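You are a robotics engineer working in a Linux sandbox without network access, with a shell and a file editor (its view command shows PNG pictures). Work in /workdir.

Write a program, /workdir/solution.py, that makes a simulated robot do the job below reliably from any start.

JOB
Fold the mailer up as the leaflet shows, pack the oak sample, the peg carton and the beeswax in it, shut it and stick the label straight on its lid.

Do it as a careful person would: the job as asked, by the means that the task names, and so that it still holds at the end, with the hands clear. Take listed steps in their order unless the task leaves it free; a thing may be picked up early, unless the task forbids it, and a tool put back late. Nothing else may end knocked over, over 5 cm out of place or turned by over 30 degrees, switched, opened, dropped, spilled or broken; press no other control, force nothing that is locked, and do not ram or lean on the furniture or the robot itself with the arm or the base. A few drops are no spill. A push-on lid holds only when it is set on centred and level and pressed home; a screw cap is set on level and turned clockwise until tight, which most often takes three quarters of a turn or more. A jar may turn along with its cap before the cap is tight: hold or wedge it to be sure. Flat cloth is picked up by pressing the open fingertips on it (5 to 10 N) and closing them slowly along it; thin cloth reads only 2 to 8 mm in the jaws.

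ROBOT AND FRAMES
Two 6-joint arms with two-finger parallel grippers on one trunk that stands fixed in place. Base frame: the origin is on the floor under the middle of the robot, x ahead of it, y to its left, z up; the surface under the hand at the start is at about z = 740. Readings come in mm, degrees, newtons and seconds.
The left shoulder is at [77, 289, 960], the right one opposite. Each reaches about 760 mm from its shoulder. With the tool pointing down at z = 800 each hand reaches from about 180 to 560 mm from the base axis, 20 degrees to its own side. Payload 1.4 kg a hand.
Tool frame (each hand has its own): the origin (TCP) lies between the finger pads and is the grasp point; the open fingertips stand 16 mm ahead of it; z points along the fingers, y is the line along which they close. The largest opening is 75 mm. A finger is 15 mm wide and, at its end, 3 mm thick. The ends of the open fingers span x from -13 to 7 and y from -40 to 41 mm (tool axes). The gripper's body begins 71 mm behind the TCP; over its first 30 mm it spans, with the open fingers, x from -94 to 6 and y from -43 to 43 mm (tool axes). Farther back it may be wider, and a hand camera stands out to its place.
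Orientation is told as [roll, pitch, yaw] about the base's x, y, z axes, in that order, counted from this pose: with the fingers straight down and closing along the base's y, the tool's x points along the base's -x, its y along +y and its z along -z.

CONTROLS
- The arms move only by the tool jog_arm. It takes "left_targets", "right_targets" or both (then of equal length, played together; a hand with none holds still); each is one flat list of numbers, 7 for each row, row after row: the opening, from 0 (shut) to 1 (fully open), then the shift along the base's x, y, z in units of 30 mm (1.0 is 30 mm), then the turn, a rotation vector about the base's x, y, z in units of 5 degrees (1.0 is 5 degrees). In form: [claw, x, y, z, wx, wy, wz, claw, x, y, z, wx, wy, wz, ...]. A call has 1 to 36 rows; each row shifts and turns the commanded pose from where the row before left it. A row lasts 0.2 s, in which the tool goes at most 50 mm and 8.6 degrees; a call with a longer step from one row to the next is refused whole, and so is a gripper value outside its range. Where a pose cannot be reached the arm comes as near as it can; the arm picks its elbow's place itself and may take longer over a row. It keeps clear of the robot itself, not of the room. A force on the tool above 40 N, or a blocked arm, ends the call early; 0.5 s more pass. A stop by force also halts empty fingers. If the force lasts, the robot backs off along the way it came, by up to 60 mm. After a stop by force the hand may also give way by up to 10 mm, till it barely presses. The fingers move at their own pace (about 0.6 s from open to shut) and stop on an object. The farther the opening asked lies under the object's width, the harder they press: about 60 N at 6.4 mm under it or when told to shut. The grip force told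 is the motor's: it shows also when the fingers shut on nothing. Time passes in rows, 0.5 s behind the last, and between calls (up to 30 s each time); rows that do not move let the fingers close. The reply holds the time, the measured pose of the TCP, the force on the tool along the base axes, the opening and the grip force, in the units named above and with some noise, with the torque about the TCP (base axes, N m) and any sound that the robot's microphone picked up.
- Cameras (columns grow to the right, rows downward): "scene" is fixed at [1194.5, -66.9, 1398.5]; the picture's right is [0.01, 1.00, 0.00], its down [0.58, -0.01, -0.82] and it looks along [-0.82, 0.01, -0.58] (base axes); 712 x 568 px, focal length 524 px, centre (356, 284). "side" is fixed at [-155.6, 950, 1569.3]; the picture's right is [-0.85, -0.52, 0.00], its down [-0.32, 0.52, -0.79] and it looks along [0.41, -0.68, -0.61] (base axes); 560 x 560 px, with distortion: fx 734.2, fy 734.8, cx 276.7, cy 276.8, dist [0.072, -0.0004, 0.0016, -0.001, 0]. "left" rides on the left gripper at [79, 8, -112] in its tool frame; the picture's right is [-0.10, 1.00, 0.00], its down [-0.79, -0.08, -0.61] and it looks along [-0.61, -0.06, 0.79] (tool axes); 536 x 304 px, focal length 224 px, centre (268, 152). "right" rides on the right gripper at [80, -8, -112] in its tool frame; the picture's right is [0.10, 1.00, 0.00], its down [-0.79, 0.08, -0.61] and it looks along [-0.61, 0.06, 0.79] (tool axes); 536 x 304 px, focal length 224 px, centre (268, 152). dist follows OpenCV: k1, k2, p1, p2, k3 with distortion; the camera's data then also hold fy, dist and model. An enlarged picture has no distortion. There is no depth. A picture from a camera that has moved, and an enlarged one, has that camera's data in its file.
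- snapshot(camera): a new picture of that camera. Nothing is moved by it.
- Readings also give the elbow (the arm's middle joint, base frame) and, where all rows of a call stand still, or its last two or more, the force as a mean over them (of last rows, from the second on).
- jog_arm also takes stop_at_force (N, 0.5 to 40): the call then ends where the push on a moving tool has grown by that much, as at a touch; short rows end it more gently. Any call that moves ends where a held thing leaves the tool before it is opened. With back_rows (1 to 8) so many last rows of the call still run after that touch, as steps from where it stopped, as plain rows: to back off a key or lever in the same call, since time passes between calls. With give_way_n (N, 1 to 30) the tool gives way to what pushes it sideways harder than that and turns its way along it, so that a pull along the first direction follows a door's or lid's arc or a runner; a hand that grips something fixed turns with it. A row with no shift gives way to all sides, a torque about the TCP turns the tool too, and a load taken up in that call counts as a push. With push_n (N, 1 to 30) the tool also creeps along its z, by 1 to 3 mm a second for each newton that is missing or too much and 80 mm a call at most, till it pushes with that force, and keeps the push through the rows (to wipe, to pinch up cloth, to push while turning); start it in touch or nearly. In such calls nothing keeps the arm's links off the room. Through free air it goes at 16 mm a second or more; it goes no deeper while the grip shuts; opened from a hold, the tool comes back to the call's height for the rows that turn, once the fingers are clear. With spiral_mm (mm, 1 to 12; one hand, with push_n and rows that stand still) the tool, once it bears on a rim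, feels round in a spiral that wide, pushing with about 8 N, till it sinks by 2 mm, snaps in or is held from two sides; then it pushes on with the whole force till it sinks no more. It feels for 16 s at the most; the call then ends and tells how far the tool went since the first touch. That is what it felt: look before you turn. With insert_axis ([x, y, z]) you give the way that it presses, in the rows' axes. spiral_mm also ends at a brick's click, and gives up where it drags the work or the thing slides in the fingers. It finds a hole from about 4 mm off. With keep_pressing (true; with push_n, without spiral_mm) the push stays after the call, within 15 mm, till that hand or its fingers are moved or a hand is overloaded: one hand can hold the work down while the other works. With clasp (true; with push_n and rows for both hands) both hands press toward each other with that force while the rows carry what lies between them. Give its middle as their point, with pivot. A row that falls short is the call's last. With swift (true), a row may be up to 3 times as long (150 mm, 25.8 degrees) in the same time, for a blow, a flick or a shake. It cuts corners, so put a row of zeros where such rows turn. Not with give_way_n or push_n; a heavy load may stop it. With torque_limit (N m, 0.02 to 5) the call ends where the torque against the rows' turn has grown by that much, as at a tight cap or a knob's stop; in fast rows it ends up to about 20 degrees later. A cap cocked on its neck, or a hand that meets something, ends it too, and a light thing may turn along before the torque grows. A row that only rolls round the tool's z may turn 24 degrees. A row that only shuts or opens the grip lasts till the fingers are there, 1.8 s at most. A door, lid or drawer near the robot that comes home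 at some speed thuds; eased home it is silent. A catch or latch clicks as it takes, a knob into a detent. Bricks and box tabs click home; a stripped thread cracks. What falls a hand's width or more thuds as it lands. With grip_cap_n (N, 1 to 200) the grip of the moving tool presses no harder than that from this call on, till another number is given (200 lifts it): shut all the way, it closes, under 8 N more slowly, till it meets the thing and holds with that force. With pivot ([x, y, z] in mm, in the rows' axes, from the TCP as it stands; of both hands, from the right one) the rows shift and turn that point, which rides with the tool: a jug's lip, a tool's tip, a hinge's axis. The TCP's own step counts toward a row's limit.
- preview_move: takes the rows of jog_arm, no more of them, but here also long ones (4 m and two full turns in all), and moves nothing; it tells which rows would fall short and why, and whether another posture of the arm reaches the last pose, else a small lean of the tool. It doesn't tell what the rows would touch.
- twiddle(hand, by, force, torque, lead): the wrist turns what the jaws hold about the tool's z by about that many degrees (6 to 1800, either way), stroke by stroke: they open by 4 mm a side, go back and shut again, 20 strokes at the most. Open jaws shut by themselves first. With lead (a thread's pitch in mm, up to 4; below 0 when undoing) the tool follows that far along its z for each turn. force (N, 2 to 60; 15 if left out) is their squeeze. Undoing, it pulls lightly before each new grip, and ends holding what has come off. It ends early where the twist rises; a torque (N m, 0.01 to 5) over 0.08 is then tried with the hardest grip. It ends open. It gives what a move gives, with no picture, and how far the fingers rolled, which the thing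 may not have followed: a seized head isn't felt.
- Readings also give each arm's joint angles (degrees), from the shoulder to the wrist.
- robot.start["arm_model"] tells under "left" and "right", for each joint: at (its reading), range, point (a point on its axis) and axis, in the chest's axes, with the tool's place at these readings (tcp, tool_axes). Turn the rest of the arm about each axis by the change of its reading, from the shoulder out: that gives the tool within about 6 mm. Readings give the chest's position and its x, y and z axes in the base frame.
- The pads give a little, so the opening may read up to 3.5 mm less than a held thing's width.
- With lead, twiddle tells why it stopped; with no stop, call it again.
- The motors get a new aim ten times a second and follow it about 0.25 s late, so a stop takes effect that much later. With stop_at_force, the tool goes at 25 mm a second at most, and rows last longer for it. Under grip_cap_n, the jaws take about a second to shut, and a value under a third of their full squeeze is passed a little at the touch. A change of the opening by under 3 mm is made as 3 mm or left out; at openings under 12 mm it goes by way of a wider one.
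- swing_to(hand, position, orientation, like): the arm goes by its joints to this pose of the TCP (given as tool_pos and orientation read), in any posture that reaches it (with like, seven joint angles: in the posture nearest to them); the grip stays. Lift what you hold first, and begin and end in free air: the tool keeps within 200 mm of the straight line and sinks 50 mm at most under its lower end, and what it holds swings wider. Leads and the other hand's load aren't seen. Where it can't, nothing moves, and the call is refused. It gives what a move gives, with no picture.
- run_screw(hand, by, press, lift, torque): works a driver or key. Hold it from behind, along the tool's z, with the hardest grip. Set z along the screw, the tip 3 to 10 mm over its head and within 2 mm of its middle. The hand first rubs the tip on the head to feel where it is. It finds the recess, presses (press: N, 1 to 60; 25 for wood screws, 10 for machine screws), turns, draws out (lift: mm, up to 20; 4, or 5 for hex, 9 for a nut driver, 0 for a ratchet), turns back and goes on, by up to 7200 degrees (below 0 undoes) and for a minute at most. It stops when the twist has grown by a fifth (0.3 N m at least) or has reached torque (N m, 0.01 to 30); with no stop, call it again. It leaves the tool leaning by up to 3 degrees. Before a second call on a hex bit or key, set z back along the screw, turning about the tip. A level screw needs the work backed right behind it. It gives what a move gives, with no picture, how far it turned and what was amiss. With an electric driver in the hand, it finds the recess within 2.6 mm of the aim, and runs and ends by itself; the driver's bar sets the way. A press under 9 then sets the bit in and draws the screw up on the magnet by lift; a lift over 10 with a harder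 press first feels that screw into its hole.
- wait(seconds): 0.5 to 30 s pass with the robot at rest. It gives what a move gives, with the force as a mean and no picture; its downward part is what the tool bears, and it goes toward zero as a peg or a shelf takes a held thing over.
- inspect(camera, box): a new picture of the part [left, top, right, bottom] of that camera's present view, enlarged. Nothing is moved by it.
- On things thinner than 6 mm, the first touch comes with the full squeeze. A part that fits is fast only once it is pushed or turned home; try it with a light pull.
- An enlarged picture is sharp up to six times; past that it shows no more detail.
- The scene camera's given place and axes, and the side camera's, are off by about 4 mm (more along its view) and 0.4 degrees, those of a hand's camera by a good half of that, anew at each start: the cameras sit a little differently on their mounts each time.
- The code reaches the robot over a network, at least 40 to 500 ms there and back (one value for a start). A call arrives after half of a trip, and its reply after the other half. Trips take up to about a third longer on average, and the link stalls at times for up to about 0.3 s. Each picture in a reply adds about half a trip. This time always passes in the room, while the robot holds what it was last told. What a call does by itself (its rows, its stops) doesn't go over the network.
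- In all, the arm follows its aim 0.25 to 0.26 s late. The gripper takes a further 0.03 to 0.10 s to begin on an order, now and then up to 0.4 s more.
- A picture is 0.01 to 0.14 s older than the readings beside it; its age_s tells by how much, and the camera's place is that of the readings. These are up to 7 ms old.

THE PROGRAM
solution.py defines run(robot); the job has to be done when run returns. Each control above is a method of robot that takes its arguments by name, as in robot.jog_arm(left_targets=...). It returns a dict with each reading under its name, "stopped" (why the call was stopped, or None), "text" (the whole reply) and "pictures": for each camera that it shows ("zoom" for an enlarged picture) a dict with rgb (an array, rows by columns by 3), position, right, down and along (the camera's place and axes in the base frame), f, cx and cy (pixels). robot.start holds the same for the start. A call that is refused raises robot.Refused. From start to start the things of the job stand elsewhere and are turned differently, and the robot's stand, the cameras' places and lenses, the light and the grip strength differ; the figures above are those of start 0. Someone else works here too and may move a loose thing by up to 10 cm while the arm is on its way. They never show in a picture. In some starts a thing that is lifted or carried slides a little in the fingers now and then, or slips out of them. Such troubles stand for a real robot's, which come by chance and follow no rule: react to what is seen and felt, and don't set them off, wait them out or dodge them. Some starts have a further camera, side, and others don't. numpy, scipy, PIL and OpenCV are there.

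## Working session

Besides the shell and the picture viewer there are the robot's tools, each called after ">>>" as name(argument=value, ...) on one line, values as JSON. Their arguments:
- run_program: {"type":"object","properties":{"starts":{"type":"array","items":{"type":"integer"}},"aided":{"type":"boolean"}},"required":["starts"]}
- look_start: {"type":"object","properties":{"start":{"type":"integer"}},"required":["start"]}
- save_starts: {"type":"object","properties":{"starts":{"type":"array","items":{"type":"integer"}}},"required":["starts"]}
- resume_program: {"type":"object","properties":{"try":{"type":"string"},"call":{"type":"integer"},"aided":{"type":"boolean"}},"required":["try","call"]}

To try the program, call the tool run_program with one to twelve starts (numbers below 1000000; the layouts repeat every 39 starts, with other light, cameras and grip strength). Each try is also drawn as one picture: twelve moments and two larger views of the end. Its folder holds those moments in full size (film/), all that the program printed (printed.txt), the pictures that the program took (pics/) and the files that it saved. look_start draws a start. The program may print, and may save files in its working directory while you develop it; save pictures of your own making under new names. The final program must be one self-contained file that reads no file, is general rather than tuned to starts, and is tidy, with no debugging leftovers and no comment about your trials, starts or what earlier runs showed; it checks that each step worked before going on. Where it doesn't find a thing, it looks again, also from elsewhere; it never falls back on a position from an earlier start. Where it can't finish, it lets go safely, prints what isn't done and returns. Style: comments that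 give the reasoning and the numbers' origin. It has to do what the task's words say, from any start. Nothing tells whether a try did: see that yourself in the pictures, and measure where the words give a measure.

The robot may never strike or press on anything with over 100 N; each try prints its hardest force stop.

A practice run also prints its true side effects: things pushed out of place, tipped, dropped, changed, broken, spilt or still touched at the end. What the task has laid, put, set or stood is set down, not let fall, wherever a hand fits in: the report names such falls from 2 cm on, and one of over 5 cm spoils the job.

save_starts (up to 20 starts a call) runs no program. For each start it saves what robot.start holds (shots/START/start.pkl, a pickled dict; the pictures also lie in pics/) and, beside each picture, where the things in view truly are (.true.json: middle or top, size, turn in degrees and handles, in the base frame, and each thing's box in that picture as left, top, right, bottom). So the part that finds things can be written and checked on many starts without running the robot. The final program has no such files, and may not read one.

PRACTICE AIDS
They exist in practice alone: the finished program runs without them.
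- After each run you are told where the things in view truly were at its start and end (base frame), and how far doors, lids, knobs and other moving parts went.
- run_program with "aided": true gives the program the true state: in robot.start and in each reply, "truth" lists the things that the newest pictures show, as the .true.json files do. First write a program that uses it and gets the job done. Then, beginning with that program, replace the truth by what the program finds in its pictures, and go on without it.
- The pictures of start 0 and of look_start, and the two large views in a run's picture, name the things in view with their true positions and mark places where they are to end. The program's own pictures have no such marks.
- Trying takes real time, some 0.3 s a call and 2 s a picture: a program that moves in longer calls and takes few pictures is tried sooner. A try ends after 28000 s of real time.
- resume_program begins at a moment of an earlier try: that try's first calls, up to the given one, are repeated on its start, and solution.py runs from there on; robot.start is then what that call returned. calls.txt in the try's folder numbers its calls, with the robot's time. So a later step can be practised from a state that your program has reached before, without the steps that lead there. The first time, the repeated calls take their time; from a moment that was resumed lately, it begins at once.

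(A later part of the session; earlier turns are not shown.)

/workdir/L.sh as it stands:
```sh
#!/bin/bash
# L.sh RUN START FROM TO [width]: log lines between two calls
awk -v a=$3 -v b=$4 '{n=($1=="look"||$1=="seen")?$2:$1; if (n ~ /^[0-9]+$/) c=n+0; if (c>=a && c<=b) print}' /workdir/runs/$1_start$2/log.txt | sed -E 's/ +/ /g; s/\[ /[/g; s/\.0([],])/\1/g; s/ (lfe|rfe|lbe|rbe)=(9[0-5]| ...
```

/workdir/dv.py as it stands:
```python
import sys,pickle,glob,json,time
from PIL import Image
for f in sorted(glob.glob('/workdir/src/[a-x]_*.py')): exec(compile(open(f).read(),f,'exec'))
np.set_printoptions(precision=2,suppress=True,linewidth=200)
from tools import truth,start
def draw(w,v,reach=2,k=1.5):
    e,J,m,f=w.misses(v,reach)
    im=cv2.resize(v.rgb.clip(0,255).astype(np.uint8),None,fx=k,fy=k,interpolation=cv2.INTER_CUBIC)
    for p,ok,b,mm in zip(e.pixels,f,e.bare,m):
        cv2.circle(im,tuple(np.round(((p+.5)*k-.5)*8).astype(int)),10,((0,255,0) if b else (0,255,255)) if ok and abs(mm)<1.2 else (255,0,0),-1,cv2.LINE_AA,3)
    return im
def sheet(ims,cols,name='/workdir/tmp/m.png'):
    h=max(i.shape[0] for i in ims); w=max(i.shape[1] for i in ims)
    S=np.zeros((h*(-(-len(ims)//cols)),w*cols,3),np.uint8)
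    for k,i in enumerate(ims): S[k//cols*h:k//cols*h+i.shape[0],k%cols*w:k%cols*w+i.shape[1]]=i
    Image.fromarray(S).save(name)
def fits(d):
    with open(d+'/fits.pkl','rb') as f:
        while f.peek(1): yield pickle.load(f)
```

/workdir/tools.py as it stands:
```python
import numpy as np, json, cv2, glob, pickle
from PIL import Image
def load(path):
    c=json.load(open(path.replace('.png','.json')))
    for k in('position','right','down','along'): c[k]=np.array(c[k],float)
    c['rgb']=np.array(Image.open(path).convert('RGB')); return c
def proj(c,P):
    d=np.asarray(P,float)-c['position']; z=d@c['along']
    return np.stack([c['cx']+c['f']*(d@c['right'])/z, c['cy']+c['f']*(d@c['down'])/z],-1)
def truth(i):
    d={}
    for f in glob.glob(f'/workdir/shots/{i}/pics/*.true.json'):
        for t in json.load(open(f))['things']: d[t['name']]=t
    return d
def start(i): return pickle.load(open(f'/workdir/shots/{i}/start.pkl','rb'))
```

```bash
cd /workdir && cat src/n_job.py; cat ov.py
```

```text
# ---------------------------------------------------------------- the job

def area(points):
    """The part of the table's grid that points cover."""
    covered = np.zeros(TABLE_GRID.shape, np.uint8)
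    cells = (flat(points) - TABLE_GRID[0, 0]) / CELL + 0.5 + 0.5j
    covered[tuple(np.clip(part, 0, n - 1).astype(int) for part, n in zip((cells.real, cells.imag), covered.shape))] = 1
    return cv2.morphologyEx(covered, cv2.MORPH_CLOSE, np.ones((8, 8))) > 0


class Packer(Labeller):
    def cost(self, parts, lie):
        return sum(shortfall(self.scripts[part].margins(self.world, self.room, *lie)).sum() for part in parts)

    def best_lie(self, *parts):
        """Where the mailer has to lie for these parts of the job, and how short of room the arms still are there."""
        def cost(lie):
            return self.cost(parts, lie) + 1e-6 * np.sum(((lie - (390, 5, -90)) * (3, 1, 4)) ** 2)

        tried = sorted((np.array([x, y, yaw]) for x in (340, 370, 400) for y in range(-150, 151, 50) for yaw in (-125, -110, -95, -80)), key=cost)
        found = min((minimize(cost, lie, method="Nelder-Mead", options=dict(
            initial_simplex=lie + np.r_[np.zeros((1, 3)), np.diag([15, 25, 6])], xatol=1, fatol=0.02, maxfev=60))
            for lie in tried[:3]), key=lambda result: result.fun)
        return found.x, found.fun

    def choose_lies(self):
        both, cost = self.best_lie("ears", "box")
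        self.lies = {"ears": both, "box": both, "lid": self.best_lie("lid")[0]}
        if cost > 0.6:
            (ears, first), (box, second) = self.best_lie("ears"), self.best_lie("box")
            if first + second < cost - 0.3:
                self.lies.update(ears=ears, box=box)
        self.say('lies', self.lies, cost)

    def busy_area(self):
        """Where the blank will be pushed along, and where card and hands will come down to the goods' height."""
        parts = [apply(lying(self.lie() + share * self.short_of(self.lies["ears"])), EDGE_POINT) for share in np.linspace(0.3, 1, 8)]
        for part, lie in self.lies.items():
            script = self.scripts[part]
            points = apply(shift(*lie[:2]) @ spin(Z, lie[2]), np.vstack([script.hands, script.card]))
            parts.append(points[points[:, 2] < TABLE + 32])
        # Beside the box, the hand needs room to take a good.
        return Plan(area(np.vstack(parts + [solid(grid(flat(self.lies["lid"]) + 45, 155, 175, 10), 0).reshape(-1, 3)])))

    def clear_table(self):
        busy = self.busy_area()

        def room_of(good):
            return busy.distance[good.beyond(TABLE_GRID, good.place, good.yaw) < 0].min()

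        for good in sorted(self.room.goods, key=room_of):
            if room_of(good) < 22:
                self.carry(good, *self.depots(good, busy), 25)

    def settle(self, part):
        """Brings the mailer to where this part of the job can be done, unless it lies well enough."""
        goal = self.lies[part]
        for tries in range(18):
            off, cost = np.linalg.norm(self.short_of(goal) * LIE_SCALE), self.cost([part], self.lie())
            if off < 8 + tries or off < 40 and cost < (1.25 + tries / 20) * self.cost([part], goal) + 0.2:
                return self.park(*HANDS)
            (self.drag if max(self.world.angles().values()) > 80 else self.push_blank)(goal)
        raise Hindered("the mailer could not be brought within reach")

    def packed(self, good):
        return np.all(np.abs(apply(inverse(self.world.floor()), solid(good.place, TABLE))[:2]) < (65, 38))

    def pack(self, good):
        """The fingers only fit in the middle of the box, so the goods are stacked there."""
        self.park(*HANDS)
        self.survey()
        below = sum(other.size[2] for other in self.room.goods if self.packed(other))
        self.carry(good, [self.world.floor() @ shift(0, 0, CARD + below) @ spin(Z, 180)], [0], 97, -210 * self.world.floor()[:3, 0])
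        self.press("left", self.own("left").but(OPEN), rest=1)
        if not self.spot(good, self.toned([self.view("left")]), 60):
            self.search_for(good)

    def recover(self, ranges):
        """Sets down what is carried, lets go of all, draws the hands back and looks at everything afresh."""
        good = self.carrying
        self.withdraw()
        for cameras in (HANDS, HANDS + tuple(self.fixed)):
            with suppress(Hindered):
                self.survey(ranges, 12, cameras)
                break
        else:
            if self.angle("back") < 20:
                self.stand_by(*HANDS)
                self.find_blank([self.view(name) for name in HANDS + tuple(self.fixed)])
        if good:
            good.base = 0
            self.search_for(good)

    def withdraw(self):
        good, self.carrying = self.carrying, None
        for arm in self.arms.values():
            arm.restart()
        if good and self.arms["left"].width > good.size[1] - 6:
            held = self.arms["left"].aim
            with suppress(Hindered):
                self.push(50, 2, stop_at_force=12, left=[held.moved(shift(z=TABLE + 4 - apply(held.tool, held.at)[2]))])
            self.arms["left"].restart()
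        for hand, arm in self.arms.items():
            loose = arm.aim.but(min(max(arm.width + 8, 30), OPEN))
            with suppress(Hindered):
                self.push(rest=3, grip_cap_n=200, **{hand: [loose]})
                if loose.tool[2, 3] < TABLE + 90 or loose.tool[2, 2] > -0.8:
                    self.go(speed=90, **{hand: [loose.drawn_back(60)]})
        within_reach = np.abs(self.short_of((390, 0, -90)) / (80, 200, 40)).max() < 1
        for hand, arm in self.arms.items():
            with suppress(Hindered, self.robot.Refused):
                (self.park if within_reach else self.stand_by)(hand)
                if arm.adrift:
                    self.anchor(hand)

    def attempt(self, what, action, done, ranges=(), tries=4):
        for _ in range(tries):
            try:
                action()
                if done():
                    return
                self.say('NOT DONE', what)
            except (Hindered, self.robot.Refused) as trouble:
                self.say('TROUBLE', what, trouble)
            self.recover(ranges)
            if done() and ranges:
                return
        raise Hindered(f"could not {what}")

    def fold(self, part, step):
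        def action():
            if not any(map(self.holds, HANDS)):
                self.settle(part)
            step.action()

        self.attempt(step.what, action, lambda: self.angle(step.crease) > step.least, step.ranges)

    def prepare(self):
        self.explore()
        self.choose_lies()

    def agenda(self):
        """What is to be done, in order."""
        self.scripts = rehearse(self)
        return [("look round", self.prepare),
                ("make room", partial(self.attempt, "make room", self.clear_table, lambda: True)),
                *((step.what, partial(self.fold, "ears", step)) for step in self.ear_steps()),
                *((step.what, partial(self.fold, "box", step)) for step in self.box_steps()),
                ("bring the box", partial(self.attempt, "bring the box", partial(self.settle, "lid"), lambda: True)),
                *((f"pack {k}", lambda k=k: self.attempt("pack", partial(self.pack, self.room.goods[k]), partial(self.packed, self.room.goods[k]))) for k in range(3)),
                *((step.what, partial(self.fold, "lid", step)) for step in self.lid_steps()),
                ("stick the label", self.stick_label)]
"""ov.py RUN look_n... : draws the fitted edges on the views of those looks -> tmp/m.png"""
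import sys,glob,pickle
from dv import *
from PIL import Image
d=glob.glob(f'/workdir/runs/{sys.argv[1]}*')[0]; L=pickle.load(open(d+'/log.pkl','rb')); w=World(L['start']); ims=[]
for f in fits(d):
    if str(f['n']) in sys.argv[2:]:
        w.x=f['x']; w.mounts=f['mounts']
        for vd in f['views']:
            v=View.__new__(View); v.__dict__.update(vd); im=v.rgb.copy(); v.rgb=v.rgb.astype(np.float32)
            e,J,m,found=w.misses(v,3); k=3; im=cv2.resize((255*(im/255.)**.7).astype(np.uint8),None,fx=k,fy=k,interpolation=cv2.INTER_CUBIC)
            for p,g,mm in zip(e.pixels,found,m): cv2.circle(im,tuple(np.round((p+.5)*k-.5).astype(int).tolist()),1,(0,255,0) if g and abs(mm)<1.2 else (255,255,0) if g else (255,0,0),-1)
            c=((v.project(w.floor()[:3,3]+(0,0,90))+.5)*k).astype(int); c=np.clip(c,380,np.array(im.shape[1::-1])-380); ims.append(im[c[1]-380:c[1]+380,c[0]-380:c[0]+380])
ims+=[ims[0]*0]*(len(ims)%2); Image.fromarray(np.vstack([np.hstack(ims[i:i+2]) for i in range(0,len(ims),2)])).save('/workdir/tmp/m.png')
```

```bash
cd /workdir && python3 ov.py 060_start6 556 564; cat dv.py | head -40
```

```text
import sys,pickle,glob,json,time
from PIL import Image
for f in sorted(glob.glob('/workdir/src/[a-x]_*.py')): exec(compile(open(f).read(),f,'exec'))
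np.set_printoptions(precision=2,suppress=True,linewidth=200)
from tools import truth,start
def draw(w,v,reach=2,k=1.5):
    e,J,m,f=w.misses(v,reach)
    im=cv2.resize(v.rgb.clip(0,255).astype(np.uint8),None,fx=k,fy=k,interpolation=cv2.INTER_CUBIC)
    for p,ok,b,mm in zip(e.pixels,f,e.bare,m):
        cv2.circle(im,tuple(np.round(((p+.5)*k-.5)*8).astype(int)),10,((0,255,0) if b else (0,255,255)) if ok and abs(mm)<1.2 else (255,0,0),-1,cv2.LINE_AA,3)
    return im
def sheet(ims,cols,name='/workdir/tmp/m.png'):
    h=max(i.shape[0] for i in ims); w=max(i.shape[1] for i in ims)
    S=np.zeros((h*(-(-len(ims)//cols)),w*cols,3),np.uint8)
    for k,i in enumerate(ims): S[k//cols*h:k//cols*h+i.shape[0],k%cols*w:k%cols*w+i.shape[1]]=i
    Image.fromarray(S).save(name)
def fits(d):
    with open(d+'/fits.pkl','rb') as f:
        while f.peek(1): yield pickle.load(f)
```

View /workdir/tmp/m.png

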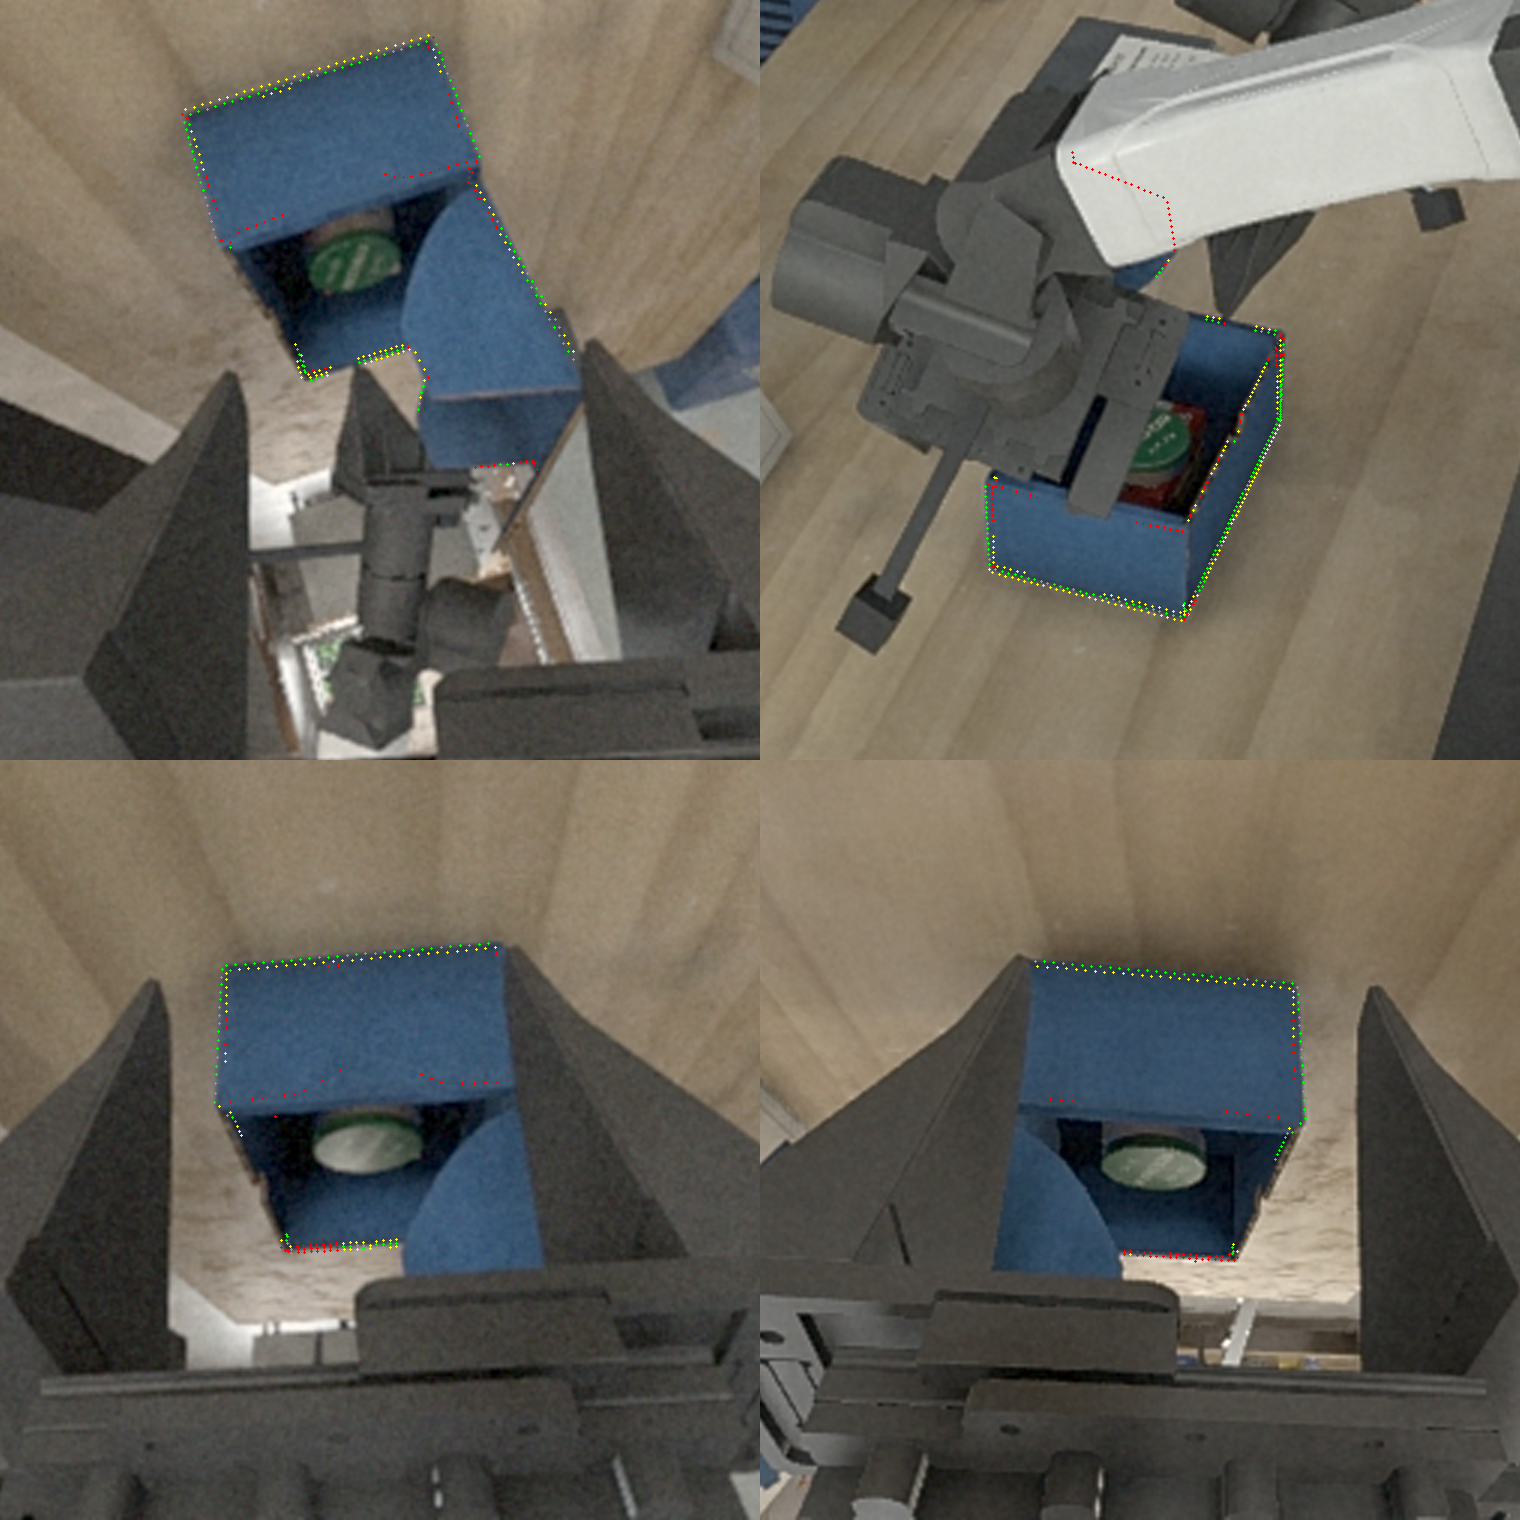

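```bash
cd /workdir && cat src/m_plan.py; grep -n "lies" runs/060_start0/log.txt | cut -c1-300; ./L.sh 060 0 219 246 330
```

```text
# ---------------------------------------------------------------- choosing where to fold

class Rehearsal(Shutter):
    """Goes through the moves without the robot, with the mailer at the origin, and notes where hands and card get to."""

    def __init__(self, rig):
        self.world = World(rig.robot.start)
        self.arms = {hand: Arm(self.world, hand, rig.robot.start) for hand in HANDS}
        for hand, arm in self.arms.items():
            arm.aim = self.placed(hand, [PARKED])[0]
        self.moments, self.card, self.aside, self.clicks = [], [], set(), 0

    def play(self, paths, *_, **options):
        self.aside -= set(paths)
        for k in range(max(map(len, paths.values()))):
            ends = {hand: paths[hand][min(k, len(paths[hand]) - 1)] if hand in paths else arm.aim for hand, arm in self.arms.items()}
            count = int(max(np.abs(between(self.arms[hand].aim.tool, ends[hand].tool) / (30, 30, 30, 15, 15, 15)).max() for hand in paths)) + 1
            self.moments += [{hand: arm.aim.toward(ends[hand], (i + 1) / count) for hand, arm in self.arms.items() if hand not in self.aside}
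                             for i in range(count)]
            for hand in paths:
                self.arms[hand].aim = ends[hand]
        self.card.append(card_points(self.world.frames()))
        self.clicks += 2

    def go(self, speed=None, within=None, **paths):
        self.play(paths)

    def insist(self, hand, path, *_, **options):
        self.play({hand: path})

    def route(self, hand, goal, height):
        return [raised_to(self.arms[hand].aim.but(force=NOTHING), TABLE + height), goal]

    def stand_by(self, *hands):
        self.park(*hands)
        self.aside |= set(hands)

    def survey(self, *_, **options):
        return 1

    def require(self, holds, complaint):
        pass

    def show(self, *_):
        pass


class Script:
    """What a rehearsal needs, wherever the mailer lies."""

    def __init__(self, rehearsal):
        def distinct(hands, moments):
            moments = [moment for moment in moments if all(hand in moment for hand in hands)]
            tools = np.array([[moment[hand].tool for hand in hands] for moment in moments])
            keep = thinned((tools[..., :3, :] * (60, 60, 60, 1)).reshape(len(tools), -1), 15)
            return [(tools[keep, k], np.array([moments[i][hand].width for i in keep])) for k, hand in enumerate(hands)]

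        def underside(points):
            points = points[np.argsort(points[:, 2])]
            return points[thinned(points[:, :2], 10)]

        def swept(moments):
            return underside(np.vstack([hand_points(*distinct([hand], moments)[0])[0].reshape(-1, 3) for hand in HANDS]))

        self.poses = {hand: distinct([hand], rehearsal.moments)[0] for hand in HANDS}
        pairs = distinct(HANDS, rehearsal.moments)
        lie = shift(390) @ spin(Z, -90)
        nearest = np.argsort(arms_apart(*[(lie @ tools, widths) for tools, widths in pairs]))[:40]
        self.pairs = [(tools[nearest], widths[nearest]) for tools, widths in pairs]
        self.hands = swept(rehearsal.moments)
        # The robot checks the commanded pose, which lies some 1.5 mm farther for each newton.
        self.commanded = swept([{hand: one.moved(shift(*1.5 * one.force)).but(OPEN) for hand, one in moment.items()}
                                for moment in rehearsal.moments])
        self.card = underside(np.vstack(rehearsal.card))

    def margins(self, world, room, x, y, yaw):
        lie = shift(x, y) @ spin(Z, yaw)
        hands, card = apply(lie, self.hands), apply(lie, self.card)
        tips = hands[hands[:, 2] < TABLE + 5]
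        return np.r_[room.clearance(hands, room.feeder()).min() / 14, room.clearance(card, room.feeder()).min() / 12,
                     outside(apply(lie, self.commanded), *CROSSBAR).min() / 16, -room.off_table(flat(tips)).max(initial=-99) / 12,
                     arms_apart(*[(lie @ tools, widths) for tools, widths in self.pairs]).min() / 25,
                     np.concatenate([arm_margins(world, room, hand, lie @ self.poses[hand][0]).min(1) for hand in HANDS])]


def rehearse(rig):
    rehearsal, scripts = Rehearsal(rig), {}
    for part, moves in (("ears", rehearsal.ear_steps()), ("box", rehearsal.box_steps()), ("lid", rehearsal.lid_steps())):
        rehearsal.moments, rehearsal.card = [], []
        for step in moves:
            step.action()
        scripts[part] = Script(rehearsal)
    return scripts
6:lies {'ears': array([ 357.7, -145.5,  -89.9]), 'box': array([ 345.2, -117.4,  -89.1]), 'lid': array([390.1,   4.9, -90.1])} 1.1708524327978138
224 t=315 pinched: r [88 105 43] err[0 -1 -1] w1.9 g60 F[0 -1 1] M=354,-145,742,-91,0
226 t=318 dragged: r [59 94 44] err[2 -2 -1] w1.9 g60 F[1 -2 0] M=341,-121,742,-89,0
 look 233 669/816 [347.6 -117.3 -89.1] | M=343,-120,742,-89,0
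 235 ['left hand out of reach, approached as far as the arm can: row 13 (row 13: the arm would meet the other arm; short by 9.0 mm and 0.0 degrees)']
TROUBLE crease the right flap a pose was out of reach
 236 ['left hand out of reach, approached as far as the arm can: row 1 (row 1: the arm would meet the other arm; short by 10.0 mm and 0.0 degrees)']
 look 242 633/794 [347.7 -117.9 -89.2] | M=343,-120,742,-89,0
 244 ['left hand out of reach, approached as far as the arm can: row 13 (row 13: the arm would meet the other arm; short by 5.0 mm and 0.0 degrees)']
TROUBLE crease the right flap a pose was out of reach
 245 ['left hand out of reach, approached as far as the arm can: row 1 (row 1: the arm would meet the other arm; short by 8.0 mm and 1.0 degrees)']
```

```bash
cd /workdir && cat src/d_move.py
```

```text
# ---------------------------------------------------------------- moving

OPEN = 75.0
ROW = 0.2
# Degrees that each joint gives for a newton metre.
GIVE = np.array([0.72, 0.72, 0.72, 5.7, 5.7, 5.7])


class Hindered(Exception):
    """A step did not go as it should."""


class Aim:
    """Where a hand is to be: its true pose, its opening, and the force that it is to put on the tool point `at`."""

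    def __init__(self, tool, width, force=(0, 0, 0), at=(0, 0, 16)):
        self.tool, self.width, self.force, self.at = tool, width, np.array(force, float), np.array(at, float)

    def moved(self, T):
        return Aim(T @ self.tool, self.width, T[:3, :3] @ self.force, self.at)

    def but(self, width=None, force=None):
        return Aim(self.tool, self.width if width is None else width, self.force if force is None else force, self.at)

    def drawn_back(self, by):
        return self.moved(shift(*-by * self.tool[:3, 2]))

    def mirrored(self):
        flip = np.diag([-1.0, 1, 1, 1]) @ self.tool @ np.diag([1.0, -1, 1, 1])
        return Aim(flip, self.width, self.force * (-1, 1, 1), self.at * (1, -1, 1))

    def toward(self, other, share):
        tool = nudge(between(self.tool, other.tool) * share, self.tool[:3, 3]) @ self.tool
        return Aim(tool, other.width, self.force + (other.force - self.force) * share, other.at)


def aim(point, camera, lean=(0, 0), width=0.0, force=(0, 0, 0), at=(0, 0, 16)):
    """The hand with its point `at` on `point`, fingers down, the camera's side toward the bearing `camera`,
    and its top leant toward +u and then toward +v by `lean`."""
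    turn = spin(-X, lean[1]) @ spin(Y, lean[0]) @ spin(Z, camera) @ spin(X, 180)
    return Aim(shift(*point) @ turn @ shift(*-np.array(at, float)), width, force, at)


def fingertip(width, finger=0):
    """The corners of a fingertip (+1 or -1 along the tool's y), or of both (0)."""
    sides = [s * (width / 2 + y) for s in ([finger] if finger else [1, -1]) for y in (0, 4.5)]
    return np.array([(x, y, 16.3) for x in (-8.5, 7) for y in sides])


def touch(point, way, camera, lean=(0, 0), width=0.0, force=(0, 0, 0), finger=0):
    """As `aim`, with the fingertip that leads along `way` just touching the plane across it at `point`."""
    corners = fingertip(width, finger)
    middle = corners.mean(0)
    turn = aim(point, camera, lean).tool[:3, :3]
    ahead = ((corners - middle) @ turn.T @ way).max()
    return aim(np.array(point) - ahead * np.array(way), camera, lean, width, force, middle)


def finger_skin(width, finger):
    """Points on the edges of a finger's last 44 mm (or of both fingers'), from its outline in the pictures."""
    z = np.arange(16.3, -28, -1.5)
    slope, back = np.interp(-z, (-16.3, 0, 20, 33), (-8.5, -19.5, -32, -48)), np.interp(-z, (-16.3, 0, 12, 28), (4.5, 5.5, 8, 14))
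    return np.concatenate([np.c_[x + 0 * z, s * (width / 2 + y) + 0 * z, z] for s in ([finger] if finger else [1, -1])
                           for x, y in ((7, 0), (7, back), (-8.5, back), (slope, 0), (slope, 4.5))])


def against(panel, frame, spot, camera, lean, width=0.0, finger=0, force=(0, 0, 0)):
    """The hand with its fingertip behind `spot` of a panel, so near that the finger touches the outer face.
    `force` is told in the flat blank's axes."""
    tip = fingertip(width, finger).mean(0)
    hand = aim(apply(frame, (*spot, 0)), camera, lean, width, frame[:3, :3] @ force, tip)
    skin = apply(inverse(frame) @ hand.tool, finger_skin(width, finger))
    over = skin[owner_at(skin) == list(PANELS).index(panel) + 1, 2].max()
    return hand.moved(shift(*-over * frame[:3, 2]))


def hooked(frame, edge, inward, camera, lean, tip, overlap=0.0, along=0.0, across=0.0, width=0.0):
    """The hand with its point `tip` reaching `overlap` past a panel's edge, behind its outer face. It pushes
    `along` the panel (`inward` from the edge) and `across` it."""
    inward, normal = frame[:3, :3] @ inward, frame[:3, 2]
    hand = aim(apply(frame, (*edge, 0)), camera, lean, width, along * inward + across * normal, tip)
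    fingers = hand.tool[:3, 2]
    return hand.moved(shift(*overlap * (fingers if fingers @ normal < 0 else inward)))


class Arm:
    """Turns aims into rows. The joints stick till the command leads them by a certain angle, which is learnt."""

    def __init__(self, world, hand, start):
        self.world, self.hand, self.chain = world, hand, world.chains[hand]
        self.lead = np.outer([-1, 1], [0.3, 1.0, 0.8, 0.6, 0.6, 0.4])
        self.way, self.adrift = np.zeros(6), False
        self.read(start)
        self.command, self.aim, self.aim_q = self.told, Aim(self.tool(), OPEN), self.q

    def read(self, reply):
        turn = Rotation.from_euler("xyz", reply[self.hand + "_orientation"], degrees=True).as_matrix()
        self.told = pose(turn @ np.diag([-1.0, 1, -1]), reply[self.hand + "_tool_pos"])
        self.q = self.chain.solve(self.told, np.array(reply[self.hand + "_joint angles"])[REAL_JOINTS])
        self.width = reply[self.hand + "_width"]
        self.force = np.array(reply[self.hand + "_contact_force"])

    def tool(self):
        return self.world.correction(self.hand, self.q, self.way) @ self.told

    def torques(self, q, goal):
        wrench = np.r_[goal.force, np.cross(goal.tool[:3, :3] @ goal.at, goal.force) * np.radians(1)]
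        return wrench @ self.chain.jacobian(q) / np.radians(1) / 1000

    def row(self, goal):
        q = self.aim_q
        for _ in range(2):
            q = self.chain.solve(inverse(self.world.correction(self.hand, q, self.way)) @ goal.tool, q)
        load = GIVE * self.torques(q, goal)
        change = q - self.aim_q + 0.3 * (load - GIVE * self.torques(self.aim_q, self.aim))
        self.way = np.clip(self.way + change / 0.1, -1, 1)
        lead = self.lead.mean(0) + (self.lead[1] - self.lead[0]) / 2 * self.way + load
        command = self.chain.forward(np.clip(q + lead, *self.chain.limits.T))[0]
        # The robot refuses to come near its crossbar; leaning away about the fingertips gains 2 mm a degree.
        for _ in range(15):
            if outside(hand_points(command[None], OPEN)[0], *CROSSBAR).min() > 6:
                break
            command = spin(Y, 1, apply(command, (0, 0, 16))) @ command
        step = between(self.command, command)
        self.command, self.aim, self.aim_q = command, goal, q
        n = int(max(np.linalg.norm(step[:3]) / 48, np.linalg.norm(step[3:]) / 8.3)) + 1
        return [[goal.width / OPEN, *(step[:3] / n / 30), *(step[3:] / n / 5)]] * n

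    def learn(self):
        lead = self.chain.solve(self.command, self.q) - self.q
        for side, moved in enumerate((self.way < -0.99, self.way > 0.99)):
            self.lead[side, moved] += 0.7 * np.clip(lead - self.lead[side], -0.8, 0.8)[moved]

    def restart(self):
        """Lets the next move set out from where the hand is, not from where it was to be."""
        self.aim, self.aim_q = Aim(self.tool(), self.aim.width), self.q


class Rig:
    """The robot, as told in the world's true frame."""

    def __init__(self, robot):
        self.robot = robot
        self.world = World(robot.start)
        self.arms = {hand: Arm(self.world, hand, robot.start) for hand in HANDS}
        self.carrying, self.clicks = None, 0
        self.fixed = [name for name in robot.start["pictures"] if name not in HANDS]
        for hand in HANDS:
            self.world.mounts[hand] = find_mount(View(robot.start["pictures"][hand]), hand)[0]

    def call(self, tool, **arguments):
        return getattr(self.robot, tool)(**arguments)

    def play(self, paths, speed, rest=0, **options):
        """Takes each hand through its aims (the hands' n-th aims together) at `speed` mm a second."""
        marks, last = [], {hand: self.arms[hand].aim for hand in paths}
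        for k in range(max(map(len, paths.values()))):
            ends, count = {hand: path[min(k, len(path) - 1)] for hand, path in paths.items()}, 1
            for hand, end in ends.items():
                change = between(last[hand].tool, end.tool)
                length = max(np.linalg.norm(change[:3]), np.linalg.norm(change[3:]) * 3,
                             np.linalg.norm(end.force - last[hand].force) * 2)
                count = max(count, length / (speed * ROW), np.linalg.norm(change[3:]) / 7.5)
            count = int(np.ceil(count - 0.05))
            marks += [{hand: last[hand].toward(end, (i + 1) / count) for hand, end in ends.items()} for i in range(count)]
            last = ends
        marks += [last] * rest
        while marks:
            rows, ends = {hand: [] for hand in marks[0]}, [0]
            before = {arm: dict(vars(arm)) for arm in self.arms.values()}
            while len(ends) <= len(marks) and ends[-1] < 30:
                for hand, mark in marks[len(ends) - 1].items():
                    rows[hand] += self.arms[hand].row(mark)
                ends.append(max(map(len, rows.values())))
                for made in rows.values():
                    made += [[made[-1][0]] + [0] * 6] * (ends[-1] - len(made))
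            try:
                reply = self.call("jog_arm", **options, **{
                    hand + "_targets": [float(x) for row in made for x in row] for hand, made in rows.items()})
            except self.robot.Refused as refusal:
                for arm, state in before.items():
                    vars(arm).update(state)
                raise Hindered(str(refusal)) from None
            self.clicks += reply.get("heard", "").count("click")
            for arm in self.arms.values():
                arm.read(reply)
            done, stop = len(ends) - 1, reply["stopped"] or "out of reach" in reply["text"] and "a pose was out of reach"
            if stop:
                holding = {hand: arm.aim for hand, arm in self.arms.items() if hand not in rows and arm.aim.force.any()}
                for hand in HANDS if reply["stopped"] else rows:
                    self.arms[hand].command, self.arms[hand].adrift = self.arms[hand].told, True
                    self.arms[hand].restart()
                # Card that slips from the jaws, where it was only being bent, is no reason to give up.
                if self.carrying or "left the tool" not in stop:
                    raise Hindered(stop)
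                done = min(np.searchsorted(ends, int(re.search(r"row (\d+)", stop)[1])), len(marks) - 1)
                marks = [{**mark, **holding} for mark in marks]
            marks = marks[done:]
        return reply

    def go(self, speed=170, within=None, **paths):
        """Through free air; with `within`, it corrects till the fingertips are so many mm from the last aims."""
        for _ in range(4):
            for hand in paths:
                self.arms[hand].restart()
            self.play(paths, speed, rest=1 if within else 0)
            for hand in paths:
                self.arms[hand].learn()
            paths = {hand: path[-1:] for hand, path in paths.items() if within and np.linalg.norm(
                apply(self.arms[hand].tool(), path[-1].at) - apply(path[-1].tool, path[-1].at)) > within}
            if not paths:
                break

    def anchor(self, hand):
        """A stop leaves the commanded pose unknown; in free air, a swing to where the hand is sets it anew."""
        arm = self.arms[hand]
        turn = Rotation.from_matrix(arm.told[:3, :3] @ np.diag([-1.0, 1, -1])).as_euler("xyz", degrees=True)
        arm.command, arm.adrift = arm.told, False
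        arm.read(self.call("swing_to", hand=hand, position=arm.told[:3, 3].tolist(), orientation=turn.tolist()))

    def push(self, speed=50, rest=0, **options):
        """In touch with something: the lag tells nothing about the joints' friction then."""
        return self.play({hand: options.pop(hand) for hand in HANDS if hand in options}, speed, rest, **options)

    def view(self, name, picture=None):
        view = View(picture or self.call("snapshot", camera=name)["pictures"][name])
        view.name = name
        if name in HANDS:
            view.q, view.way = self.arms[name].q, self.arms[name].way
        self.world.place(view)
        view.hidden = np.maximum(*(hand_mask(view, arm.tool(), arm.width) for arm in self.arms.values()))
        return view

    def look(self, *names, **options):
        return self.world.fit([self.view(name) for name in names], **options)
```

```bash
cd /workdir && sed -n 1,135p src/g_room.py; python3 - <<'E'
import json
L=[l for l in open('/workdir/runs/060_start0/calls.txt') if l.startswith(('234 ','235 ','236 '))]
for l in L: print(l[:300])
E
```

```text
# ---------------------------------------------------------------- room for the arms

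def strung(*corners):
    """Points about 12 mm apart along a line through the corners."""
    corners = np.array(corners, float)
    return np.vstack([np.linspace(a, b, int(np.linalg.norm(b - a) / 12) + 2)[:-1] for a, b in zip(corners, corners[1:])])


def box_edges(xs, ys, zs):
    return np.vstack([strung(*[(xs[i], ys[j], z) for i, j in ((0, 0), (0, 1), (1, 1), (1, 0), (0, 0))]) for z in zs])


def thinned(points, cell):
    return np.unique(np.round(points / cell), axis=0, return_index=True)[1]


# The hand's edges in tool axes, from the task's figures and the pictures; a finger's y counts from its pad.
FINGER = strung((7, 0, -62), (7, 0, 16), (7, 4, 16), (7, 8, -10), (7, 28, -62), (-60, 28, -62), (-98, 10, -62), (-98, 0, -45),
                (-56, 0, -27), (-33, 0, -10), (-8.5, 0, 16), (-8.5, 4, 16), (-15, 8, -10), (-60, 28, -62))
PALM = np.vstack([box_edges((-94, 6), (-43, 43), (-62, -101)), box_edges((64, 96), (-22, 22), (-98, -130)),
                  strung((6, 0, -105), (64, 0, -105))])
# Balls that fill the wrist (2), its motor (4) and the forearm (7).
ARM_RADII = np.array([33] * 2 + [37] * 4 + [40] * 7)
# The robot's crossbar, with the 12 mm that it keeps the (open) hand off it.
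CROSSBAR = np.eye(4), (-60, -430, 700), (162, 430, 853)


def hand_points(tools, widths):
    """Points on the hand for each of its poses, and how far behind the fingertips each is."""
    finger = FINGER + np.multiply.outer(np.broadcast_to(widths, len(tools)), Y / 2)[:, None]
    points = np.hstack([finger, finger * (1, -1, 1), np.broadcast_to(PALM, (len(tools), *PALM.shape))])
    return points @ tools[:, :3, :3].transpose(0, 2, 1) + tools[:, None, :3, 3], 16 - points[0, :, 2]


def postures(hand, tools):
    """Joint angles and the arm's balls for many poses at once. The lengths are those of robot.start["arm_model"]:
    shoulder, upper arm and forearm work in one upright plane, which also holds the wrist's middle."""
    def dot(a, b):
        return (a * b).sum(-1)

    def normal(a):
        return a / np.linalg.norm(a, axis=-1, keepdims=True)

    def angle(y, x):
        return np.degrees(np.arctan2(y, x))

    s, fingers = SIDE[hand], tools[:, :3, 2]
    shoulder, wrist = np.array([60, 300 * s, 960]), tools[:, :3, :3] @ (-44, 0, -166) + tools[:, :3, 3]
    out = normal((wrist - shoulder) * (1, 1, 0))
    across = np.cross(Z, out)
    link = normal(fingers - dot(fingers, across)[:, None] * across)
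    motor, knuckle = np.cross(across, link), wrist - 74 * link
    r, z = dot(knuckle - shoulder, out) - 20, knuckle[:, 2] - shoulder[2]
    stretch = (r ** 2 + z ** 2 - 264 ** 2 - 252 ** 2) / (2 * 264 * 252)
    bend = np.degrees(np.arccos(np.clip(stretch, -1, 1)))
    upper = angle(r, z) - angle(252 * sin(bend), 264 + 252 * cos(bend))
    q = np.c_[-s * angle(out[:, 1], out[:, 0]), upper, bend + 13.8 - 600 * np.maximum(stretch - 1, 0),
              (angle(dot(link, out), link[:, 2]) - upper - bend + 166.2) % 360 - 180,
              np.degrees(np.arccos(-s * dot(fingers, across))),
              -s * angle(dot(np.cross(motor, tools[:, :3, 0]), fingers), dot(motor, tools[:, :3, 0]))]
    elbow = shoulder + out * (20 + 264 * sin(upper))[:, None] + Z * 264 * cos(upper)[:, None]
    balls = [wrist + 35 * fingers, wrist] + [wrist + motor * d for d in (-68, -35, 35, 68)]
    return q, np.stack(balls + [knuckle + (elbow - knuckle) * share for share in np.linspace(0, 1, 7)], 1)


def outside(points, frame, low, high):
    """How far points are from a box; below 0 within it."""
    local = apply(inverse(frame), points)
    beyond = np.maximum(low - local, local - high)
    return np.linalg.norm(np.maximum(beyond, 0), axis=-1) + np.minimum(beyond.max(-1), 0)


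def arms_apart(left, right):
    """The least distance between the arms, each given as poses and widths."""
    parts = []
    for hand, (tools, widths) in zip(HANDS, (left, right)):
        points = hand_points(tools, widths)[0][:, ::4]
        parts.append(np.hstack([points, postures(hand, tools)[1]]))
    radii = np.r_[np.full(points.shape[1], 5), ARM_RADII]
    return np.array([(cdist(*pair) - radii[:, None] - radii).min() for pair in zip(*parts)])


class Plan:
    """Signed distances on the table's grid from an area; above 0 outside of it."""

    def __init__(self, area):
        inner, outer = (cv2.distanceTransform(np.uint8(part), cv2.DIST_L2, 5) for part in (area, ~area))
        self.distance = CELL * np.clip(outer - inner, -999, 999)

    def __call__(self, places):
        cells = (places - TABLE_GRID[0, 0]) / CELL + 0.5 + 0.5j
        return self.distance[tuple(np.clip(part, 0, n - 1).astype(int) for part, n in zip((cells.real, cells.imag), TABLE_GRID.shape))]


class Room:
    """What the arms and the card have to keep clear of."""

    def __init__(self, views, floor):
        self.wood = mosaic(views, looks_like_table, TABLE_GRID, TABLE + 1, 0)[0]
        self.blank = Plan(owner_at(apply(inverse(floor), solid(TABLE_GRID, TABLE))) > 0)(TABLE_GRID) < 14
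        # The table stands square to the robot. Some views take the floor for wood, but far fewer than the table.
        def stretch(shares, middle):
            runs = np.cumsum(np.convolve(shares, np.ones(3) / 3, "same") < 0.55)
            return np.nonzero(runs == runs[middle])[0][[0, -1]]

        right, left = stretch(np.percentile(np.maximum(self.wood, self.blank)[50:125], 65, 0), 180)
        near = stretch([np.percentile(np.r_[row[~covered], 1], 65) for row, covered in
                        zip(self.wood[:, right:left], self.blank[:, right:left])], 80)[0]
        table = np.zeros(TABLE_GRID.shape, bool)
        table[near + 1:, right + 1:left + 1] = True
        self.off_table = Plan(table)
        self.goods, self.label = the_goods(), the_label()

    def map_the_rest(self):
        """What else stands on the table counts as tall. A place is bare if a quarter of the views sees wood there,
        for the others may look at something before it."""
        rest = (self.off_table(TABLE_GRID) < -20) & (self.wood < 0.25) & ~self.blank
        for frame, low, high in self.feeder() + self.boxes(self.goods):
            rest &= outside(solid(TABLE_GRID, TABLE + 1), frame, low, high) > 28
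        self.off_rest = Plan(cv2.morphologyEx(np.uint8(rest), cv2.MORPH_OPEN, np.ones((13, 13))) > 0)

    def free_for(self, thing):
        """Where on the table's grid a thing may be: on the table, and not where another one is, unless it was put on that."""
        free = self.off_table(TABLE_GRID) < -10
        for other in self.goods + [self.label]:
            if other is not thing and other.place is not None and (thing.place is None or abs(thing.place - other.place) > 45):
                free &= other.beyond(TABLE_GRID, other.place, other.yaw) > 15
        return free

    def plan(self, low, tall):
        """Distances from the goods less `low`, or from the taller things less `tall`, whichever is smaller."""
        def near(boxes, z):
            return Plan(np.min([outside(solid(TABLE_GRID, TABLE + z), *box) for box in boxes], 0) < 1).distance
234 329.9 s jog_arm

235 333.3 s jog_arm

236 334.6 s jog_arm
```

```bash
cd /workdir && sed -n 135,251p src/g_room.py; cat t45.py | head -30
```

```text
            return Plan(np.min([outside(solid(TABLE_GRID, TABLE + z), *box) for box in boxes], 0) < 1).distance

        plan = Plan(self.blank)
        plan.distance = np.minimum(near(self.boxes(self.goods), 8) - low,
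                                   np.minimum(near(self.feeder(), 73), self.off_rest.distance) - tall)
        return plan

    def feeder(self):
        """The feeder's block and the end of the label that stands out, as measured from the label's middle."""
        return [(self.label.frame(), (-60, -27, -125), (60, 91, 0)), (self.label.frame(), (-38, -50, -4), (38, 0, 0))]

    def boxes(self, goods):
        return [(good.frame(), good.size * (-0.5, -0.5, -3), good.size * (0.5, 0.5, 1)) for good in goods]

    def clearance(self, points, boxes):
        # The leaflet leans away from the robot by 28 degrees and is 270 mm high.
        height = points[..., 2] - TABLE
        rest = np.maximum(0.9 * self.off_rest(flat(points) - 0.5 * height) - 4, height - 275)
        return np.min([rest] + [outside(points, *box) for box in boxes], 0)


def arm_margins(world, room, hand, tools):
    """For each pose, how well the joints stay in range and the arm keeps clear; 1 is enough, 0 is at the limit."""
    q, balls = postures(hand, tools)
    low, high = (world.chains[hand].limits + world.x[world.at[hand, "joints"], None]).T
    return np.array([np.minimum(q - low, high - q).min(1) / 8 + 0.2,
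                     (room.clearance(balls, room.feeder()) - ARM_RADII).min(1) / 15,
                     (outside(balls, *CROSSBAR) - ARM_RADII).min(1) / 25 + 0.5])


# ---------------------------------------------------------------- looking round

# x, y, z, the camera's bearing and the lean, for the left hand; the right one mirrors them.
LOOKOUTS = ((310, 400, 920, 180, (-3, 0)), (380, 480, 900, 105, (0, 0)), (440, 270, 900, 160, (-12, 0)),
            (300, 170, 920, 180, (-3, 0)), (420, 200, 890, 55, (0, 0)))
MORE_LOOKOUTS = ((330, 300, 910, 130, (0, 0)), (400, 400, 900, 180, (-10, 0)), (330, 480, 900, 150, (0, 0)))
# A thing scores 0.5 to 0.9 where it is.
FOUND = 0.42


def turn_label_to_feeder(label, views):
    """The label's outline is the same both ways round; the dark feeder shows beyond its far end."""
    beyond = grid(72j, 45, 12, 6) * heading(label.yaw)
    ends = [mosaic(views, lambda light, *_: light, label.place + s * beyond, TABLE + label.base, 0)[0].mean() for s in (1, -1)]
    label.yaw = (label.yaw + 180 * np.argmin(ends) + 180) % 360 - 180


class Finder(Worker):
    def stand_by(self, *hands):
        """Takes hands up and out to their own sides."""
        for hand in hands:
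            aside = self.overhead(hand, 330, 330, 880, 120, (0, 15))
            if np.abs(between(self.arms[hand].aim.tool, aside.tool)).max() > 1:
                self.travel(hand, aside, 105)

    def overhead(self, hand, x, y, z, camera, lean):
        return aim((x, y * SIDE[hand], z), camera * SIDE[hand], (lean[0], lean[1] * SIDE[hand]), OPEN)

    def look_from(self, spot, hands=HANDS):
        self.go(**{hand: [self.overhead(hand, *spot)] for hand in hands})
        return [self.view(hand) for hand in hands]

    def toned(self, views):
        for view in views:
            self.world.place(view)
            view.tones = np.float16(tones(view))
        return views

    def find_blank(self, views):
        world = self.world
        share, *lie = seek_blank(views)
        world.reset(world.at["mailer"], lie, (25, 25, 8))
        for cameras in (self.fixed, ["left"], ["right"]):
            world.fit([view for view in views if view.name in cameras], WIDE_REACHES)
        return share

    def explore(self):
        """Finds the blank, learns on it how the arms and cameras err, and then maps the table."""
        world, views = self.world, [self.view(name, picture) for name, picture in self.robot.start["pictures"].items()]
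        share = self.find_blank(views); self.say('blank', share)
        for spot in LOOKOUTS:
            new = self.look_from(spot) + [self.view(name) for name in self.fixed if spot is LOOKOUTS[0]]
            views += new
            if share < 0.2:
                share = self.find_blank(new)
            else:
                world.fit(new, WIDE_REACHES[2:])
        self.require(share >= 0.2, "the blank was not found")
        x, y = np.clip(world.floor()[:2, 3], (330, -70), (430, 50))
        for u, v, z, camera, lean in ((130, -30, 110, 130, (-12, 25)), (130, 20, 110, 90, (0, 5)), (120, 0, 100, 90, (-5, 22))):
            self.go(**{hand: [self.overhead(hand, x + v, u + y * SIDE[hand], TABLE + z, camera, lean)] for hand in HANDS})
            views += [self.view(hand) for hand in HANDS]
            world.fit(views[-2:], WIDE_REACHES[3:])
        room = self.room = Room(self.toned(views), world.floor())
        for thing in room.goods[::-1] + [room.label]:
            if not self.spot(thing, views):
                self.search_for(thing)
        turn_label_to_feeder(room.label, views)
        room.map_the_rest()

    def spot(self, thing, views, near=None):
        """Notes where the views show a thing, within `near` mm of its last place or anywhere; tells whether they do."""
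        allowed = self.room.free_for(thing) & (near is None or np.abs(TABLE_GRID - thing.place) < near)
        score, place, yaw = thing.seek(views, allowed); self.seen(thing, score, place, yaw)
        if score > FOUND:
            thing.place, thing.yaw = place, thing.yaw + (yaw - thing.yaw + 90) % 180 - 90
        return score > FOUND

    def search_for(self, thing):
        self.stand_by(*HANDS)
        views = self.toned([self.view(name) for name in self.fixed])
        for spots in (MORE_LOOKOUTS, LOOKOUTS[:4]):
            for spot in spots:
                views += self.toned(self.look_from(spot))
            if self.spot(thing, views):
                return
        raise Hindered(f"the {thing.name} was not found")
from dv import *
import sys
def world_of(n,name):
    c=pickle.load(open(sorted(glob.glob(f'ckpt/{n}_{name}_*.pkl'))[-1],'rb')); st=pickle.load(open(f'ckpt/start{n}.pkl','rb'))
    w=World(st); w.__dict__.update(c['world']); return w,st,c
if __name__=='__main__':
  class R: pass
  for n,name in ((0,'fold-the-left-back-ear'),(12,'fold-the-left-front-ear')):
    w,st,c=world_of(n,name); r=R(); r.robot=R(); r.robot.start=st
    reh=Rehearsal(r); 
    lie={0:(353.3,-144.7,-90),12:(341.6,-104.9,-93.4)}[n]; B=shift(*lie[:2])@spin(Z,lie[2])
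    for step in reh.ear_steps()+reh.box_steps():
        reh.moments=[]; step.action(); out=[]
        for h in HANDS:
            best=(1e9,)
            for m in reh.moments:
                if h not in m: continue
                a=m[h].moved(B); tr=outside(hand_points(a.tool[None],OPEN)[0],*CROSSBAR).min()
                if tr>45: continue
                arm=Arm(w,h,st); q=postures(h,a.tool[None])[0][0]; arm.aim_q=q; arm.aim=a; arm.row(a); arm.row(a)
                P=hand_points(arm.command[None],OPEN)[0][0]; o=outside(P,*CROSSBAR)
                best=min(best,(round(o.min(),1),round(tr,1),a.width,tuple(apply(inverse(arm.command),P[o.argmin()]).round())))
            out.append((h,best))
        print(n,step.what,out)
```

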